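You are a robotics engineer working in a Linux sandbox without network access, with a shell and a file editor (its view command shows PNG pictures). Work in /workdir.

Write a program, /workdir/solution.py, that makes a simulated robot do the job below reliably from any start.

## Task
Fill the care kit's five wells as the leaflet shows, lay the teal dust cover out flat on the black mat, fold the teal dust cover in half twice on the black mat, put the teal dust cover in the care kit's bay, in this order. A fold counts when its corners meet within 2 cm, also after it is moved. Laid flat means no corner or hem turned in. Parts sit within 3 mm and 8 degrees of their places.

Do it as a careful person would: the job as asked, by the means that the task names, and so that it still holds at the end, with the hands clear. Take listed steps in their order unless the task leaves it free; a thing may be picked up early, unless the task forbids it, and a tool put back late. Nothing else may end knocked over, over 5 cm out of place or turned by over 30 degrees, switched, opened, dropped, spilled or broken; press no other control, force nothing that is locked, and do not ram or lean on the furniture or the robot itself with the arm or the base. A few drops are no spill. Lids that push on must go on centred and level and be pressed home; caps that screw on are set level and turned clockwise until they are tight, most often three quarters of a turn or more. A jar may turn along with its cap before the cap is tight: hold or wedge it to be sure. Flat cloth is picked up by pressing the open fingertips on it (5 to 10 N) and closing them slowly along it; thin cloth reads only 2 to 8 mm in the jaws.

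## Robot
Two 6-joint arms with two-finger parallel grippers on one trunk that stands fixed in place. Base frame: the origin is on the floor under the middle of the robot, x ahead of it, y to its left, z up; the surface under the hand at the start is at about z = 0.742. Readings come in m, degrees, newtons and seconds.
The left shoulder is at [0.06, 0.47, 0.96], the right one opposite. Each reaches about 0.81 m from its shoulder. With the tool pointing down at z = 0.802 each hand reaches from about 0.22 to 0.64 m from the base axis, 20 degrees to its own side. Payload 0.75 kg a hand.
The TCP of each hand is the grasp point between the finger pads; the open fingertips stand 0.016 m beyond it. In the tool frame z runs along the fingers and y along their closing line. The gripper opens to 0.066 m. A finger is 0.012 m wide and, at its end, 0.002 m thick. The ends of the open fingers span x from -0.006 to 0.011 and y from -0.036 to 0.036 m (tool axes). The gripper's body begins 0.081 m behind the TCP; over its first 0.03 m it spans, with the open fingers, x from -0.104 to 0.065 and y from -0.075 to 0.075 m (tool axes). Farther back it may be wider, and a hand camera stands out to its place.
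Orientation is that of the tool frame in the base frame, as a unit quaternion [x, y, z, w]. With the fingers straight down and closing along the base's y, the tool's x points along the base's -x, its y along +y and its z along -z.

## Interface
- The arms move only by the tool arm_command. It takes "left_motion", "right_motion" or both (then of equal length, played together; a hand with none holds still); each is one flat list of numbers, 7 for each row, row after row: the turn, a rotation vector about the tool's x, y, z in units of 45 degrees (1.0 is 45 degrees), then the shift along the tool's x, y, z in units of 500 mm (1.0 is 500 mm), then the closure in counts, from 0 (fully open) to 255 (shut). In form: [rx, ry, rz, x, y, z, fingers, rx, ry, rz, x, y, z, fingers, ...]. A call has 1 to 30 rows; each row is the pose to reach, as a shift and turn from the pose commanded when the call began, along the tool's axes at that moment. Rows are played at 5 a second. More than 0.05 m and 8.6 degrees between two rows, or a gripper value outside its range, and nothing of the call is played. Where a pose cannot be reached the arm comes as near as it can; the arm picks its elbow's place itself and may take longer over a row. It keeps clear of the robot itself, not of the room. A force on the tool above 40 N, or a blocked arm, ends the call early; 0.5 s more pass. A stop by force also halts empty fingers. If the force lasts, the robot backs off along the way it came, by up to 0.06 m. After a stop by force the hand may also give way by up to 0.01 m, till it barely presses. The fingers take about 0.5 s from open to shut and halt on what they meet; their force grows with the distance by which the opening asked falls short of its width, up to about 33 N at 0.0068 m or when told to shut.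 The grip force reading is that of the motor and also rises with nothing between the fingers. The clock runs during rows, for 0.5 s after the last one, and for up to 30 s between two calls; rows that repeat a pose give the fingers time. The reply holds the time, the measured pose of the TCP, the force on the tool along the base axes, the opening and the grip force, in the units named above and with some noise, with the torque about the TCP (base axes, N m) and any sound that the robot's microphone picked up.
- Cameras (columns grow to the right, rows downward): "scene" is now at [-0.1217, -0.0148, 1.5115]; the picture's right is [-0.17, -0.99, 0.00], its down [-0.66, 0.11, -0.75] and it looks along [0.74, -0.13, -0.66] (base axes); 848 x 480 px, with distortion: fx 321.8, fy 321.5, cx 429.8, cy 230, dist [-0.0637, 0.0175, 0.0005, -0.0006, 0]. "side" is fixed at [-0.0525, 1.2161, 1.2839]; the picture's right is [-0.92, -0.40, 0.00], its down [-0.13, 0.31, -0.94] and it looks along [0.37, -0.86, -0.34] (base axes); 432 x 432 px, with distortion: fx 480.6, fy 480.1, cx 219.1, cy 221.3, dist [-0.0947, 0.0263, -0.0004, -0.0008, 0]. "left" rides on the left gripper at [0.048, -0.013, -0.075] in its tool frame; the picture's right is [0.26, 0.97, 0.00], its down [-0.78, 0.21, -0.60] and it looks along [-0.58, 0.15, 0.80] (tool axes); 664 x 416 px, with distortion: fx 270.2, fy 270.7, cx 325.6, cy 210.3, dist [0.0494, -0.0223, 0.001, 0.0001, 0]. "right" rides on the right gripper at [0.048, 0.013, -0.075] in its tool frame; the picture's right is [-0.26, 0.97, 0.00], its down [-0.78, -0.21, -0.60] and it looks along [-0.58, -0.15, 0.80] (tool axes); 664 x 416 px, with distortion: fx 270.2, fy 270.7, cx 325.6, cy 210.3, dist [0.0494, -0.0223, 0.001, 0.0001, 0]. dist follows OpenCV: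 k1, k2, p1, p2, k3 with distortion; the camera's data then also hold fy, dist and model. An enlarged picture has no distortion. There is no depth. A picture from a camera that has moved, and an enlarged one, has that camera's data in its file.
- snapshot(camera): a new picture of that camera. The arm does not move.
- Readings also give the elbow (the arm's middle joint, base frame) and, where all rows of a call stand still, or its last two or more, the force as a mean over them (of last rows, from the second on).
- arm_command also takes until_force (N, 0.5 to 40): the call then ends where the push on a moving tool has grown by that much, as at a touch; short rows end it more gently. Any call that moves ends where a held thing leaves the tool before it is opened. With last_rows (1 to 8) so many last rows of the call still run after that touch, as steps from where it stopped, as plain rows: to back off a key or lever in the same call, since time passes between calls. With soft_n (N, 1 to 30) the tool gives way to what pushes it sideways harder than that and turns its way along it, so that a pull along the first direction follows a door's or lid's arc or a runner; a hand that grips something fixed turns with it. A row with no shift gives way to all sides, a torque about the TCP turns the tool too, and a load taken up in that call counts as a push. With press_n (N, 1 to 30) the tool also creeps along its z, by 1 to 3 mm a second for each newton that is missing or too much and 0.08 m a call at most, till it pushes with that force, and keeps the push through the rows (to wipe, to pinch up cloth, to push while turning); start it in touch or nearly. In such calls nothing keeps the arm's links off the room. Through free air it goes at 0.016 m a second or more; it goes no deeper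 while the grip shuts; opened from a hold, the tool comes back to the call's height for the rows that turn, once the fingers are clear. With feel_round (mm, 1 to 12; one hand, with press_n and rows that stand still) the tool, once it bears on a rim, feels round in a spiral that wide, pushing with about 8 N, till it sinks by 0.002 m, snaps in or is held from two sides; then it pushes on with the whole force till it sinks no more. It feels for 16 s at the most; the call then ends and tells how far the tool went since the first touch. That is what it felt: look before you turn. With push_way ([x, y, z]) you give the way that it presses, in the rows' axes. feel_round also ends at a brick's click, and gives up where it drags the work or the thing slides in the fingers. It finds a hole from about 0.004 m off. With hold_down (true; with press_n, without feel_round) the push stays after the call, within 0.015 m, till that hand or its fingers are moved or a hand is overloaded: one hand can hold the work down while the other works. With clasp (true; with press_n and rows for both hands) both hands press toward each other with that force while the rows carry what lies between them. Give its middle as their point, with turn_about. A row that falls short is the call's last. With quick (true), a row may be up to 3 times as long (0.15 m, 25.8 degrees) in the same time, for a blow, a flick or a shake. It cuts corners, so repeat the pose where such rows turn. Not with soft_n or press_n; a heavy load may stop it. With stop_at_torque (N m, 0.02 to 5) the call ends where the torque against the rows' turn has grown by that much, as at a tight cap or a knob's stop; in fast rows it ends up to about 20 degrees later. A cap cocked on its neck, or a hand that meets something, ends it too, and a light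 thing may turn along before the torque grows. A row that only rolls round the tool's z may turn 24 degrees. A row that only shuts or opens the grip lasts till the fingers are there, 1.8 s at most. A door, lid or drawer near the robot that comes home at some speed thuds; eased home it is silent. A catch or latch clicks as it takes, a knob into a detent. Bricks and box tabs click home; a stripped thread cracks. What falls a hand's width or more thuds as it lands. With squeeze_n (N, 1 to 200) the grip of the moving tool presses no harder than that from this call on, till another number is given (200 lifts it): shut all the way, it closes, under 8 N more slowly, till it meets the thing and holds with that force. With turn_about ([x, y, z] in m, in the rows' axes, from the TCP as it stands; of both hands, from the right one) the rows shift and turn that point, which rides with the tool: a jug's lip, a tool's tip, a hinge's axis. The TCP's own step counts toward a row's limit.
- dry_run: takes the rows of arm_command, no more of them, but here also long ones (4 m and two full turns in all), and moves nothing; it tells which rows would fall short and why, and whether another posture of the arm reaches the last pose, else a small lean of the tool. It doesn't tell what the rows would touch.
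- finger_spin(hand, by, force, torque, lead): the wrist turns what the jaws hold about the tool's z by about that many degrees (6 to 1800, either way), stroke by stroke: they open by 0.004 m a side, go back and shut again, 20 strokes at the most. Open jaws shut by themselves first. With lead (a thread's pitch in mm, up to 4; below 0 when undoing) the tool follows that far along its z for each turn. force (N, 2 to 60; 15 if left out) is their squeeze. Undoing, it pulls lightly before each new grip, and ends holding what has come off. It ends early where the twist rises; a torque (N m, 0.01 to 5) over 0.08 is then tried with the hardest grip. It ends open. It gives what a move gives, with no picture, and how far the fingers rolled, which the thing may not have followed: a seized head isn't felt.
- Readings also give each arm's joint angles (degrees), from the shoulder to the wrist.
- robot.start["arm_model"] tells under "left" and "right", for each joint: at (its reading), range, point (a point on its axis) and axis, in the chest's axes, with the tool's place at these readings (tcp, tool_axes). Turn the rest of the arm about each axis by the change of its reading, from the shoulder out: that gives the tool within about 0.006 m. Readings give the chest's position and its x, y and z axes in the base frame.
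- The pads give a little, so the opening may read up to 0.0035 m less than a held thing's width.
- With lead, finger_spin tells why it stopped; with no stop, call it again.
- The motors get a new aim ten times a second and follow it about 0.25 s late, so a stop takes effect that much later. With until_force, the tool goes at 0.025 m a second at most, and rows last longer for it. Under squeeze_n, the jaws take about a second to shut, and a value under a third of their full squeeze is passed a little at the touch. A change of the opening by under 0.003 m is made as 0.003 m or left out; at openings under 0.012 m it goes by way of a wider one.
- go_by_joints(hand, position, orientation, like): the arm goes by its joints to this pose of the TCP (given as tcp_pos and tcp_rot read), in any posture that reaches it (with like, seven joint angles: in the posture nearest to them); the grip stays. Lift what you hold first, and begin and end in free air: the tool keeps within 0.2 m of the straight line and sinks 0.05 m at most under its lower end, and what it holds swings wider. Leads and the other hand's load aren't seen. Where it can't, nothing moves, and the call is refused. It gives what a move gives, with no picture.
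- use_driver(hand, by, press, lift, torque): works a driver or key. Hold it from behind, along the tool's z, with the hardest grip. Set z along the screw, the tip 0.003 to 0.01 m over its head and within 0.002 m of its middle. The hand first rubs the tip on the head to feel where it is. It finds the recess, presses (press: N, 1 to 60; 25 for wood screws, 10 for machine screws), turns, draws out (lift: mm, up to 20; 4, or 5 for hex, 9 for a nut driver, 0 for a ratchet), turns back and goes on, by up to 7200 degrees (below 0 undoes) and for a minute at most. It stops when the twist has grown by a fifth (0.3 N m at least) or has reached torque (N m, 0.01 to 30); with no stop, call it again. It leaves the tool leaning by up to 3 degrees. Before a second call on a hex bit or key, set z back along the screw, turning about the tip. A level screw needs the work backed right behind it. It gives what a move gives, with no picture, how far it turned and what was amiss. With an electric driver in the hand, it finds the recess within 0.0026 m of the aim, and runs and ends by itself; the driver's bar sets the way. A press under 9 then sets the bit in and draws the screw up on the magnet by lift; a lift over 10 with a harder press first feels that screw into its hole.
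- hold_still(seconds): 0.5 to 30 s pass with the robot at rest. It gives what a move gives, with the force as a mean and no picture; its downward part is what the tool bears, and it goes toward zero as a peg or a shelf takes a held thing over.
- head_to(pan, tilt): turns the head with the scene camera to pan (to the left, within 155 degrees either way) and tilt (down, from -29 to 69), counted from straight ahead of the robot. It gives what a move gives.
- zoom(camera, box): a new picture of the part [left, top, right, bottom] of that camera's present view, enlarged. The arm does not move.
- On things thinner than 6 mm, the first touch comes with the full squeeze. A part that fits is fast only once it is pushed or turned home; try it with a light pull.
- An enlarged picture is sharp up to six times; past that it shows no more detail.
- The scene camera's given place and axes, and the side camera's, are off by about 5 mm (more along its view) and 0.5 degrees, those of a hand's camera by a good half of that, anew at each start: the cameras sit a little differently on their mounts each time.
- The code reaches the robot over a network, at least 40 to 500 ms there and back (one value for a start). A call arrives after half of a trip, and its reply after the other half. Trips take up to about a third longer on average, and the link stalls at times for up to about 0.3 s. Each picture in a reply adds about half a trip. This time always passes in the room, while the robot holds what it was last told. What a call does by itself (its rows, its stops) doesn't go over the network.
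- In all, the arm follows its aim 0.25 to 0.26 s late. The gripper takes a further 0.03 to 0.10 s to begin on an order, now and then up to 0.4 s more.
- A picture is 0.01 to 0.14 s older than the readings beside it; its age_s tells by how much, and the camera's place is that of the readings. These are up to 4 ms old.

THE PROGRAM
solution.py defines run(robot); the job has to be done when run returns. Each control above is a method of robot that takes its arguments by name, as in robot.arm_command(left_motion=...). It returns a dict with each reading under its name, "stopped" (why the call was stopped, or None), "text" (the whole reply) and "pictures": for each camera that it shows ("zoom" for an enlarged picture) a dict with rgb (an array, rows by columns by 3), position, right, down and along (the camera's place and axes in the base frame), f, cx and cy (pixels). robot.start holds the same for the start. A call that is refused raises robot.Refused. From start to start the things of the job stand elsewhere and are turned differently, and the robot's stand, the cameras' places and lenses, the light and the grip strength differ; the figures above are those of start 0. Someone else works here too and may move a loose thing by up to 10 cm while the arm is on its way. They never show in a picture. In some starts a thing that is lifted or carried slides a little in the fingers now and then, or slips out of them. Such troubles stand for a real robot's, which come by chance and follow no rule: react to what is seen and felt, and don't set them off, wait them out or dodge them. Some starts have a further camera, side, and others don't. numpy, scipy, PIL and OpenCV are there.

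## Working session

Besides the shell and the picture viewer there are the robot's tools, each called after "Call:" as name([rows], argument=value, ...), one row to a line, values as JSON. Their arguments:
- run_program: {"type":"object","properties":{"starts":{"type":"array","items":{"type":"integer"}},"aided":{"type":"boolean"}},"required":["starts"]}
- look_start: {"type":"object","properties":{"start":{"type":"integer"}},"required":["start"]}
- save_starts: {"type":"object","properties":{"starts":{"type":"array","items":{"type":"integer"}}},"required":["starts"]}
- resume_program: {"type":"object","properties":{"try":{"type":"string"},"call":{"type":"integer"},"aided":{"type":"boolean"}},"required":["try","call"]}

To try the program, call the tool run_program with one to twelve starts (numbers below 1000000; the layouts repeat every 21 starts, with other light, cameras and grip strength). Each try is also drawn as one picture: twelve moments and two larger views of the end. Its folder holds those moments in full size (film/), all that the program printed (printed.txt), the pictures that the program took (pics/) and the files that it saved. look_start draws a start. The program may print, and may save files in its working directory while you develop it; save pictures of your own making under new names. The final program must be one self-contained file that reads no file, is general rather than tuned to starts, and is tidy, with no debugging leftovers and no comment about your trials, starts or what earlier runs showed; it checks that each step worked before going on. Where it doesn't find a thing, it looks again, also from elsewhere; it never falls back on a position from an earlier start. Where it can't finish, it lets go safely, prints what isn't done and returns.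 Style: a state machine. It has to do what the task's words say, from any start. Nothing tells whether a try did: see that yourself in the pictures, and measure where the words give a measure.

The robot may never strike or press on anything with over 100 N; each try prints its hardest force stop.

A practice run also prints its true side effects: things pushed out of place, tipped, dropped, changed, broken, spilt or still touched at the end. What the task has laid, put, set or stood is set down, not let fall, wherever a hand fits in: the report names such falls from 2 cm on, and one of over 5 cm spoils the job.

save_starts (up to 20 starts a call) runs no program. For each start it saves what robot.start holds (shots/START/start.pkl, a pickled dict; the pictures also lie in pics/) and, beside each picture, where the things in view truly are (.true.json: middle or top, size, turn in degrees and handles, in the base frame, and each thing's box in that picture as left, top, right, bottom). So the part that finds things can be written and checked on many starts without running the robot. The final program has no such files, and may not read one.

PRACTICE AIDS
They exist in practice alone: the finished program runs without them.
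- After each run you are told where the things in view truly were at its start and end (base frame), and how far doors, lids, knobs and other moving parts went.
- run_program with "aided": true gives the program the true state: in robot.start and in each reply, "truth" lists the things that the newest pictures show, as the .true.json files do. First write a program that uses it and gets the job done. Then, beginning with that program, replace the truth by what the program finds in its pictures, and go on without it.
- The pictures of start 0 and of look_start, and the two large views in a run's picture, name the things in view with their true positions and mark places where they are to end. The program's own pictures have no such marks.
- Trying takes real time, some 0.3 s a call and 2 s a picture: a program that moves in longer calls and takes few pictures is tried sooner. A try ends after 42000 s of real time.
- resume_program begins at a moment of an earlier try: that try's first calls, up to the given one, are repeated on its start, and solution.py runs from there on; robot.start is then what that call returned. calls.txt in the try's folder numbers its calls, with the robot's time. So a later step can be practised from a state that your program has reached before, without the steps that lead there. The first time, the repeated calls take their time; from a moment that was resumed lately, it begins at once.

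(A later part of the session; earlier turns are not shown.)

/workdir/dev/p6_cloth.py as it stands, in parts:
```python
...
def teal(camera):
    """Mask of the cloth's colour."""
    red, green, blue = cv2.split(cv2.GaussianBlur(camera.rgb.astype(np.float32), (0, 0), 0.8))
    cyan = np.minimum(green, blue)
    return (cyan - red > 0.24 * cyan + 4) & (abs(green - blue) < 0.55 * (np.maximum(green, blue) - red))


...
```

View /workdir/pics/a.png

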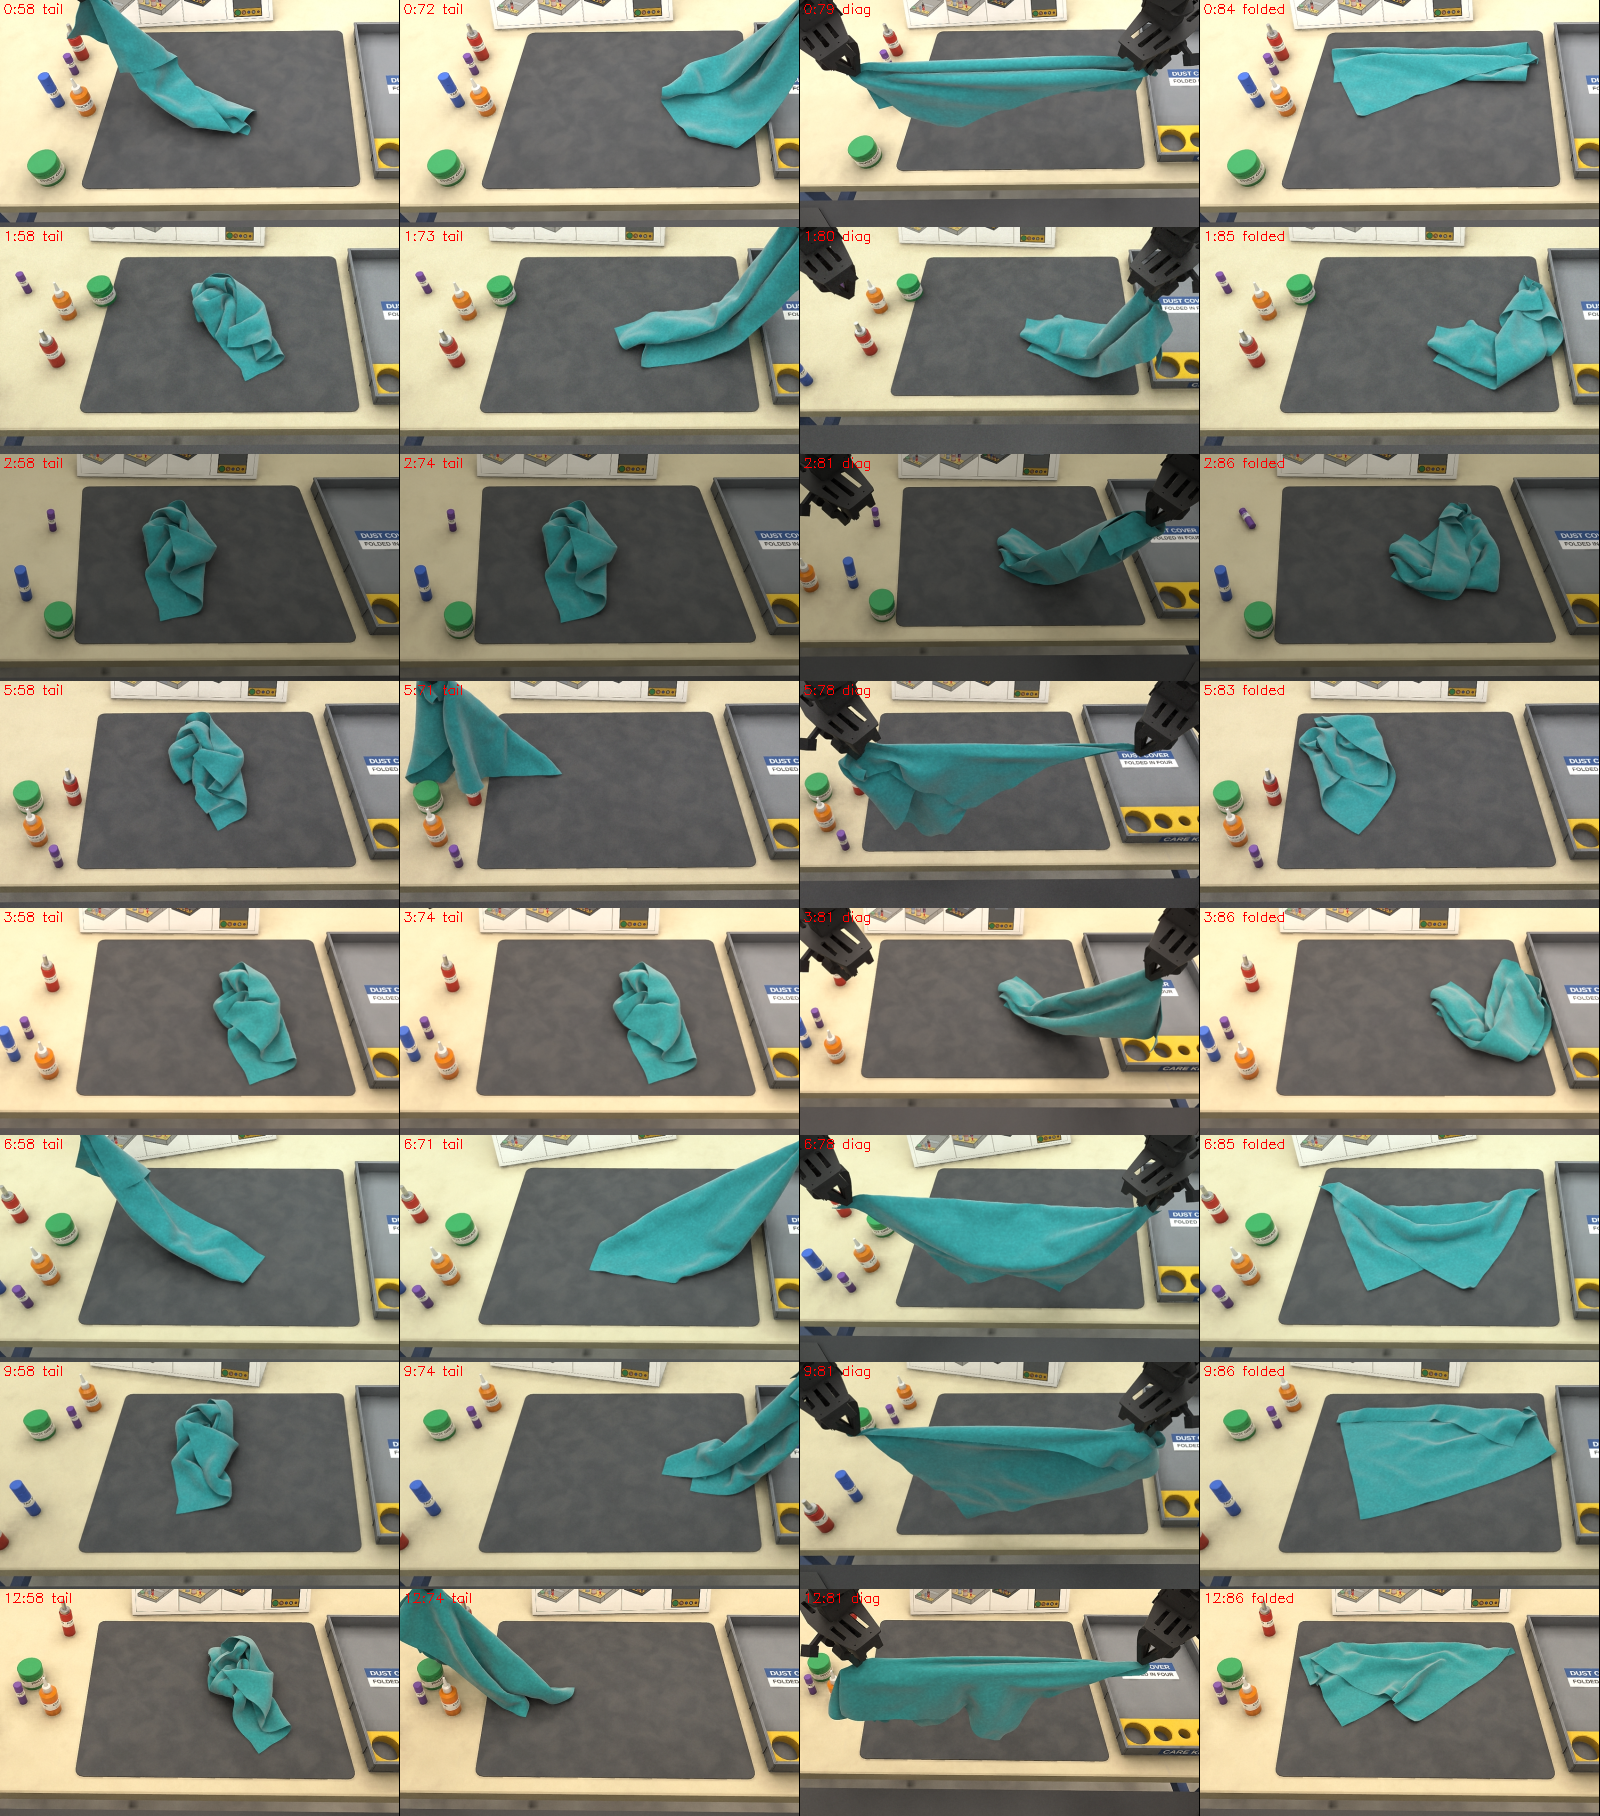

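```bash
cd /workdir; ls; ls dev; wc -l dev/*.py; cat dev/p1_base.py
```

```text
__pycache__
dev
pics
runs
shots
solution.py
start0
tools_dump.py
004_start0.pkl
004_start3.pkl
a1.py
a2.py
a3.py
a4.py
a5.py
a6.py
a7.py
cache
devkit.py
edge0.py
exp1.py
exp2.py
exp3.py
kin0.py
lib0.py
mk.sh
p1_base.py
p2_arm.py
p3_survey.py
p4_plan.py
p6_cloth.py
p8_job.py
view.py
vis0.py
   12 dev/a1.py
   19 dev/a2.py
   30 dev/a3.py
   25 dev/a4.py
   41 dev/a5.py
   20 dev/a6.py
   22 dev/a7.py
   49 dev/devkit.py
   41 dev/edge0.py
   29 dev/exp1.py
   34 dev/exp2.py
   41 dev/exp3.py
   20 dev/kin0.py
   40 dev/lib0.py
  165 dev/p1_base.py
  310 dev/p2_arm.py
  181 dev/p3_survey.py
  114 dev/p4_plan.py
  101 dev/p6_cloth.py
   48 dev/p8_job.py
   20 dev/view.py
   37 dev/vis0.py
 1399 total
"""Packs a care kit with two arms: five containers into their wells, then the dust cover, spread and folded, into the bay."""
import copy
import itertools
import math

import cv2
import numpy as np
from scipy import ndimage
from scipy.optimize import least_squares, minimize
from scipy.spatial.transform import Rotation

HANDS = ("left", "right")
SIDE = {"left": 1.0, "right": -1.0}
OTHER = {"left": "right", "right": "left"}
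UP = np.array([0.0, 0.0, 1.0])

MAT_Z = 0.742
TABLE_Z = MAT_Z - 0.002
MAT_HALF = np.array([0.2, 0.25])
FULL_OPENING = 0.066
TIP = np.array([0.003, 0.0, 0.016])  # middle of the fingers' ends, in the tool frame


class Trouble(Exception):
    """A step did not work."""


# ---------------------------------------------------------------- geometry

def unit(v):
    v = np.asarray(v, float)
    return v / np.maximum(np.linalg.norm(v, axis=-1, keepdims=True), 1e-12)


def length(v):
    return np.linalg.norm(v, axis=-1)


def rot(vector):
    return cv2.Rodrigues(np.asarray(vector, float))[0]


def rotvec(matrix):
    return Rotation.from_matrix(matrix).as_rotvec()


def cross(a, b):
    return a[..., [1, 2, 0]] * b[..., [2, 0, 1]] - a[..., [2, 0, 1]] * b[..., [1, 2, 0]]


def at(xy, z):
    """Points of the plane, set at height z."""
    xy = np.asarray(xy, float)[..., :2]
    return np.concatenate([xy, np.broadcast_to(np.asarray(z, float)[..., None], xy.shape[:-1] + (1,))], -1)


def heading(v):
    return math.degrees(math.atan2(v[1], v[0]))


def way(degrees):
    return np.array([math.cos(math.radians(degrees)), math.sin(math.radians(degrees))])


def wrap(degrees, period=360.0):
    return (degrees + period / 2) % period - period / 2


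def normal_of(v):
    """The plane vector turned a quarter turn to the left."""
    v = np.asarray(v, float)
    return np.stack([-v[..., 1], v[..., 0]], -1)


def attitude(azimuth, tilt=0.0, bank=0.0):
    """Tool axes: fingers down, swung by tilt toward the azimuth and by bank to its left; jaws close across it."""
    a, t, b = np.radians([azimuth, tilt, bank])
    return rot([0, 0, a]) @ rot([b, 0, 0]) @ rot([0, -t, 0]) @ np.diag([-1.0, 1.0, -1.0])


class Camera:
    """One picture, with its lens and pose."""

    def __init__(self, picture):
        self.rgb = picture["rgb"]
        self.pos = np.array(picture["position"], float)
        u, _, v = np.linalg.svd(np.array([picture["right"], picture["down"], picture["along"]], float).T)
        self.axes = u @ v
        self.focal = np.array([picture["f"], picture.get("fy", picture["f"])], float)
        self.centre = np.array([picture["cx"], picture["cy"]], float)
        self.lens = np.array(picture.get("dist", np.zeros(5)), float)
        self.size = np.array(self.rgb.shape[1::-1])

    def placed(self, axes, pos):
        other = copy.copy(self)
        other.axes, other.pos = axes, pos
        return other

    def _distort(self, x, y):
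        k1, k2, p1, p2, k3 = self.lens
        r2 = np.minimum(x * x + y * y, 3.0)
        gain = 1 + r2 * (k1 + r2 * (k2 + r2 * k3))
        return x * gain + 2 * p1 * x * y + p2 * (r2 + 2 * x * x), y * gain + p1 * (r2 + 2 * y * y) + 2 * p2 * x * y

    def pixel(self, points):
        local = (np.asarray(points, float) - self.pos) @ self.axes
        depth = np.maximum(local[..., 2], 1e-3)
        return np.stack(self._distort(local[..., 0] / depth, local[..., 1] / depth), -1) * self.focal + self.centre

    def local_ray(self, pixels):
        seen = (np.asarray(pixels, float) - self.centre) / self.focal
        x, y = seen[..., 0], seen[..., 1]
        for _ in range(6):
            dx, dy = self._distort(x, y)
            x, y = x + seen[..., 0] - dx, y + seen[..., 1] - dy
        return unit(np.stack([x, y, np.ones_like(x)], -1))

    def ray(self, pixels):
        return self.local_ray(pixels) @ self.axes.T

    def ground(self, pixels, z):
        ray = self.ray(pixels)
        return self.pos + ray * ((z - self.pos[2]) / ray[..., 2])[..., None]

    def shows(self, points, margin=0.0):
        pixels = self.pixel(points)
        ahead = (np.asarray(points) - self.pos) @ self.axes[:, 2] > 0.02
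        return ahead & (pixels >= margin).all(-1) & (pixels <= self.size - 1 - margin).all(-1)

    def light(self):
        """The picture in linear light."""
        return (self.rgb.astype(np.float32) / 255) ** 2.2


def sample(image, pixels, outside=np.nan, order=1):
    return ndimage.map_coordinates(image, [pixels[..., 1], pixels[..., 0]], order=order, cval=outside, output=float)


class Grid:
    """A raster over the table: rows run along x, columns along y."""

    def __init__(self, low, high, cell):
        self.low, self.cell = np.asarray(low, float), cell
        self.shape = tuple(np.ceil((np.asarray(high) - self.low) / cell).astype(int))
        self.xy = self.place(np.stack(np.indices(self.shape), -1))

    def place(self, index):
        return self.low + np.asarray(index, float) * self.cell

    def index(self, xy):
        return (np.asarray(xy, float)[..., :2] - self.low) / self.cell

    def read(self, image, xy, outside=0.0, order=0):
        return sample(image, np.atleast_2d(self.index(xy))[..., ::-1], outside, order)

    def view(self, camera, z, image=None):
        """The camera's picture (or an image of its size), laid onto the plane at height z."""
        pixels = camera.pixel(at(self.xy, z)).astype(np.float32)
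        return cv2.remap(camera.rgb if image is None else image, pixels[..., 0], pixels[..., 1], cv2.INTER_LINEAR)

    def fill(self, polygon):
        mask = np.zeros(self.shape, np.uint8)
        cv2.fillPoly(mask, [np.round(self.index(polygon)[:, ::-1] * 16).astype(np.int32)], 1, shift=4)
        return mask > 0
```

```bash
cd /workdir; cat dev/p2_arm.py
```

```text
# ---------------------------------------------------------------- arms

JOINTS = [0, 1, 3, 4, 5, 6]
WRIST_BACK = 0.2  # from the TCP back to the wrist
ELBOW_STRAIGHT = math.radians(11)


class Arm:
    """Kinematics of one arm, as its motors read it and as it truly stands.

    The fit holds: six joint offsets, a turn and a shift of the arm's foot, a turn and a shift of the
    hand camera on its mount, and the flex of elbow and wrist under the arm's weight.
    """

    FIT_MEAN = np.r_[np.zeros(18), -0.001, -0.002]
    FIT_SPREAD = np.r_[[0.02, 0.01, 0.01, 0.06, 0.02, 0.02], [0.008] * 3, [0.008] * 3, [0.004] * 3, [0.002] * 3,
                       0.0005, 0.001]

    def __init__(self, name, start):
        model, chest = start["arm_model"][name], np.array(start["chest position"], float)
        frame = np.array(start["chest axes"], float).T
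        self.name = name
        self.zero = np.radians(np.array(model["at"], float)[JOINTS])
        self.limits = np.radians(np.array(model["range"], float)[JOINTS])
        self.points = np.array(model["point"], float)[JOINTS] @ frame.T + chest
        self.axes = unit(np.array(model["axis"], float)[JOINTS]) @ frame.T
        self.tcp = frame @ model["tcp"] + chest
        self.tool = Rotation.from_matrix(frame @ np.array(model["tool_axes"], float).T).as_matrix()
        self.shoulder = self.points[1]
        self.fit = self.FIT_MEAN.copy()
        self.grip = 0.0
        self.read(start)
        self.aim, self.adrift = self.q.copy(), True

    def read(self, reply):
        rough = np.radians(np.array(reply[self.name + "_joint angles"], float)[JOINTS])
        self.read_pos = np.array(reply[self.name + "_tcp_pos"], float)
        pos, axes, points, ways = self.chain(rough)
        shift = self.jacobian(pos, points, ways)[:3]
        self.q = rough + shift.T @ np.linalg.solve(shift @ shift.T + 1e-3 * np.eye(3), self.read_pos - pos)
        self.read_axes = self.chain(self.q)[1]
        self.opening = reply[self.name + "_width"]
        self.force = np.array(reply[self.name + "_wrist_force"], float)

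    def chain(self, q):
        """Tool pose, joint places and joint axes for the joint angles q."""
        turn, shift = np.eye(3), np.zeros(3)
        points, ways = np.empty((6, 3)), np.empty((6, 3))
        for j in range(6):
            points[j], ways[j] = turn @ self.points[j] + shift, turn @ self.axes[j]
            turn = turn @ rot(self.axes[j] * (q[j] - self.zero[j]))
            shift = points[j] - turn @ self.points[j]
        return turn @ self.tcp + shift, turn @ self.tool, points, ways

    @staticmethod
    def jacobian(pos, points, ways):
        return np.vstack([cross(ways, pos - points).T, ways.T])

    @staticmethod
    def load(pos, points, ways):
        """Rough torque of the arm's own weight on each joint."""
        middles = np.array([points[1] + points[2], points[2] + points[4], points[4] + pos]) / 2
        carried = np.array([[1, 1, 1], [1, 1, 1], [0, 1, 1], [0, 0, 1], [0, 0, 1], [0, 0, 1]]) * [7.8, 7.8, 8.8]
        lever = carried @ middles - carried.sum(1)[:, None] * points
        return lever[:, 0] * ways[:, 1] - lever[:, 1] * ways[:, 0]

    def true_chain(self, q, fit=None):
        fit = self.fit if fit is None else fit
        pos, _, points, ways = self.chain(q)
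        flex = self.load(pos, points, ways) * [0, 0, fit[18], 0, fit[19], 0]
        pos, axes, points, ways = self.chain(q + fit[:6] + flex)
        turn = rot(fit[6:9])
        shift = self.shoulder + fit[9:12] - turn @ self.shoulder
        return turn @ pos + shift, turn @ axes, points @ turn.T + shift, ways @ turn.T

    @property
    def pose(self):
        return self.true_chain(self.q)[:2]

    @property
    def tip(self):
        pos, axes = self.pose
        return pos + axes @ TIP

    def camera_pose(self, q, mount, fit=None):
        """True pose of the hand camera, whose stated place in the tool frame is mount."""
        fit = self.fit if fit is None else fit
        pos, axes = self.true_chain(q, fit)[:2]
        return axes @ rot(fit[12:15]) @ mount[0], pos + axes @ (mount[1] + fit[15:18])

    def solve(self, pos, axes, q):
        """Joint readings, near q, at which the tool truly has this pose; None where it is out of reach."""
        q = np.array(q, float)
        for _ in range(25):
            now, now_axes, points, ways = self.true_chain(q)
            error = np.r_[pos - now, cv2.Rodrigues(axes @ now_axes.T)[0].ravel()]
            if abs(error).max() < 5e-5:
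                free = (q > self.limits[:, 0] + 0.05).all() and (q < self.limits[:, 1] - 0.05).all()
                return q if free and q[2] > ELBOW_STRAIGHT + 0.15 else None
            jac = self.jacobian(now, points, ways)
            step = np.linalg.solve(jac.T @ jac + 1e-6 * np.eye(6), jac.T @ error)
            q += step * min(1.0, 0.4 / abs(step).max())
        return None

    def stretch(self, pos, axes):
        """Distance from the shoulder to the wrist."""
        return length(pos - WRIST_BACK * axes[..., 2] - self.shoulder)

    def bearing(self, pos):
        return heading(np.asarray(pos)[:2] - self.shoulder[:2])

    def guess(self, pos, axes):
        """Joint angles near the pose, with the elbow up and the forearm not rolled."""
        side, wrist = SIDE[self.name], pos - WRIST_BACK * axes[:, 2] - self.shoulder
        bearing = heading(wrist)
        half = math.acos(min(length(wrist) / 0.606, 0.99))
        rise = math.atan2(wrist[2], length(wrist[:2]))
        lift, bend = math.pi / 2 - rise - half - ELBOW_STRAIGHT, 2 * half + ELBOW_STRAIGHT
        tilt = math.atan2(axes[:2, 2] @ way(bearing), -axes[2, 2])
        roll = wrap(heading(axes[:2, 1]) - 90 - bearing)
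        return np.array([-side * math.radians(bearing), lift, bend, 0.0, math.pi - lift - bend - tilt,
                         side * math.radians(roll)])

    def posture(self, pos, axes):
        """Joint readings for the pose, or None."""
        if not 0.2 < self.stretch(pos, axes) < 0.6:
            return None
        return self.solve(pos, axes, self.guess(pos, axes))

    def play(self, q):
        """How far each joint sags beyond its aim, and how far friction lets it trail."""
        pos, _, points, ways = self.chain(q)
        load = self.load(pos, points, ways)
        sag = np.array([0, 0.18 * load[1], 0.1 * load[2], 0, 0, 0])
        trail = np.array([0.16, 0.35 + 0.1 * abs(load[1]), 0.45, 0.22, 0.25, 0.25])
        return np.radians(sag), np.radians(trail)


def tip_pose(tip, axes):
    """The tool pose that puts the fingers' ends at tip."""
    return np.asarray(tip, float) - axes @ TIP, axes


def blend(start, goal, share):
    """The pose part of the way between two poses."""
    return start[0] + (goal[0] - start[0]) * share, start[1] @ rot(rotvec(start[1].T @ goal[1]) * share)


def counts(opening):
    return float(np.clip(255 * (1 - opening / FULL_OPENING), 0, 255))


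class Rig:
    """The robot's controls, in true coordinates and with the joints' sag and friction made up for."""

    def __init__(self, robot):
        self.robot = robot
        self.arms = {name: Arm(name, robot.start) for name in HANDS}
        self.stopped = None
        self.head_turn, self.head_shift = np.eye(3), np.zeros(3)
        self.head = None

    def __getitem__(self, name):
        return self.arms[name]

    def note(self, reply):
        for arm in self.arms.values():
            arm.read(reply)
        self.stopped = reply["stopped"]
        return reply

    def wait(self, seconds):
        self.note(self.robot.hold_still(seconds=seconds))

    def jump(self, name, q):
        """Goes to a posture by the joints, in free air; after it the arm's aim is known exactly."""
        arm = self[name]
        aim = q - arm.play(q)[0]
        pos, axes = arm.chain(aim)[:2]
        like = np.insert(np.degrees(aim), 2, 0.0)
        self.note(self.robot.go_by_joints(hand=name, position=pos.tolist(), like=like.tolist(),
                                          orientation=Rotation.from_matrix(axes).as_quat().tolist()))
        arm.aim, arm.adrift = aim, False

    def send(self, tracks, **options):
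        """Plays rows of joint aims and a grip, one list for each hand. False if the robot stopped early."""
        rows = {name: [np.r_[self[name].aim, self[name].grip]] for name in tracks}
        for k in range(len(next(iter(tracks.values())))):
            parts = 1
            for name, track in tracks.items():
                before, after = self[name].chain(rows[name][-1]), self[name].chain(track[k])
                turn = math.degrees(length(rotvec(before[1].T @ after[1])))
                parts = max(parts, math.ceil(length(after[0] - before[0]) / 0.048), math.ceil(turn / 8.3))
            for name, track in tracks.items():
                rows[name] += list(np.linspace(rows[name][-1], track[k], parts + 1)[1:])
        total = len(next(iter(rows.values()))) - 1
        size = math.ceil(total / math.ceil(total / 30))
        for first in range(1, total + 1, size):
            motions = {}
            for name, track in rows.items():
                arm = self[name]
                origin, frame = arm.chain(arm.aim)[:2]
                motions[name + "_motion"] = flat = []
                for row in track[first:first + size]:
                    pos, axes = arm.chain(row)[:2]
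                    flat += np.r_[np.degrees(rotvec(frame.T @ axes)) / 45, (pos - origin) @ frame / 0.5, row[6]].tolist()
            self.note(self.robot.arm_command(**motions, **options))
            for name, track in rows.items():
                arm, last = self[name], track[first:first + size][-1]
                arm.aim, arm.grip = last[:6], last[6]
                if self.stopped:
                    arm.aim, arm.adrift = arm.q.copy(), True
            if self.stopped:
                return False
        return True

    def trace(self, paths, speed, spin, begin=None):
        """Joint readings, row by row, that take each hand along its path of poses; the hands keep in step."""
        postures = {name: [begin[name] if begin else self[name].q] for name in paths}
        now = {name: self[name].true_chain(postures[name][0])[:2] for name in paths}
        legs = len(next(iter(paths.values())))
        spans = []
        for leg in range(legs):
            span = 1e-6
            for name, path in paths.items():
                start, goal = path[leg - 1] if leg else now[name], path[leg]
                span = max(span, length(goal[0] - start[0]) / speed,
                           math.degrees(length(rotvec(start[1].T @ goal[1]))) / spin)
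            spans.append(span)
        times = np.r_[0, np.cumsum(spans)]
        for moment in np.linspace(0, times[-1], max(1, math.ceil(times[-1] / 0.2)) + 1)[1:]:
            leg = min(int(np.searchsorted(times, moment)) - 1, legs - 1)
            for name, path in paths.items():
                pose = blend(path[leg - 1] if leg else now[name], path[leg], (moment - times[leg]) / spans[leg])
                q = self[name].solve(*pose, postures[name][-1])
                if q is None:
                    raise Trouble(f"the {name} hand cannot reach {np.round(pose[0], 3)}")
                postures[name].append(q)
        return postures

    def aims(self, name, postures, grip=None):
        """Rows that lead each joint by as much as it will trail."""
        arm, rows = self[name], []
        grips = np.linspace(arm.grip, arm.grip if grip is None else grip, len(postures))[1:]
        for before, q, closure in zip(postures, postures[1:], grips):
            sag, trail = arm.play(q)
            rows.append(np.r_[q - sag + trail * np.clip((q - before) / 0.0008, -1, 1), closure])
        return rows

    def move(self, paths, speed=0.18, spin=36.0, opening=None, **options):
        """Takes hands along straight legs through the given true poses. False if the robot stopped early."""
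        return self.follow(self.trace(paths, speed, spin), opening, **options)

    def follow(self, postures, opening=None, **options):
        grip = None if opening is None else counts(opening)
        return self.send({name: self.aims(name, track, grip) for name, track in postures.items()}, **options)

    def settle(self, goals, within=0.0008, tries=4):
        """Works off what is left between the hands and their goals, in free air."""
        for _ in range(tries):
            tracks = {}
            for name, goal in goals.items():
                arm = self[name]
                q = arm.solve(*goal, arm.q)
                if q is None or (length(arm.pose[0] - goal[0]) < within and abs(q - arm.q).max() < 0.012):
                    continue
                sag, trail = arm.play(arm.q)
                error = q - arm.q
                lead = (arm.aim + sag - arm.q) * np.sign(error)
                lead = np.where(lead > 0.5 * trail, np.minimum(lead, 2 * trail), 0.85 * trail)
                aim = np.where(abs(error) > 0.0006, q - sag + lead * np.sign(error), arm.aim)
                tracks[name] = [np.r_[aim, arm.grip]]
            if not tracks or not self.send(tracks):
                return

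    def jaws(self, names, opening, rows=1, **options):
        """Changes the opening over so many rows while the arms hold their aims."""
        tracks = {name: [np.r_[self[name].aim, closure]
                         for closure in np.linspace(self[name].grip, counts(opening), rows + 1)[1:]] for name in names}
        return self.send(tracks, **options)

    def turn_head(self, pan, tilt):
        self.note(self.robot.head_to(pan=pan, tilt=tilt))
        self.wait(0.5)

    def _true_camera(self, name, picture):
        camera = Camera(picture)
        if name == "scene":
            return camera.placed(camera.axes @ self.head_turn, camera.pos + camera.axes @ self.head_shift)
        arm = self[name]
        camera.mount = arm.read_axes.T @ camera.axes, (camera.pos - arm.read_pos) @ arm.read_axes
        camera.q, camera.opening = arm.q, arm.opening
        camera.axes, camera.pos = arm.camera_pose(arm.q, camera.mount)
        return camera

    def look(self, name):
        camera = self._true_camera(name, self.robot.snapshot(camera=name)["pictures"][name])
        if name == "scene":
            self.head = camera
        return camera

    def enlarge(self, points, margin=6):
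        """An enlarged picture from the head camera that holds all these points."""
        pixels = self.head.pixel(points)
        low = np.clip(pixels.min(0) - margin, 0, self.head.size - 21)
        high = np.clip(pixels.max(0) + margin, low + 20, self.head.size - 1)
        reply = self.robot.zoom(camera="scene", box=[int(v) for v in (*low, *high)])
        return self._true_camera("scene", reply["pictures"]["zoom"])
```

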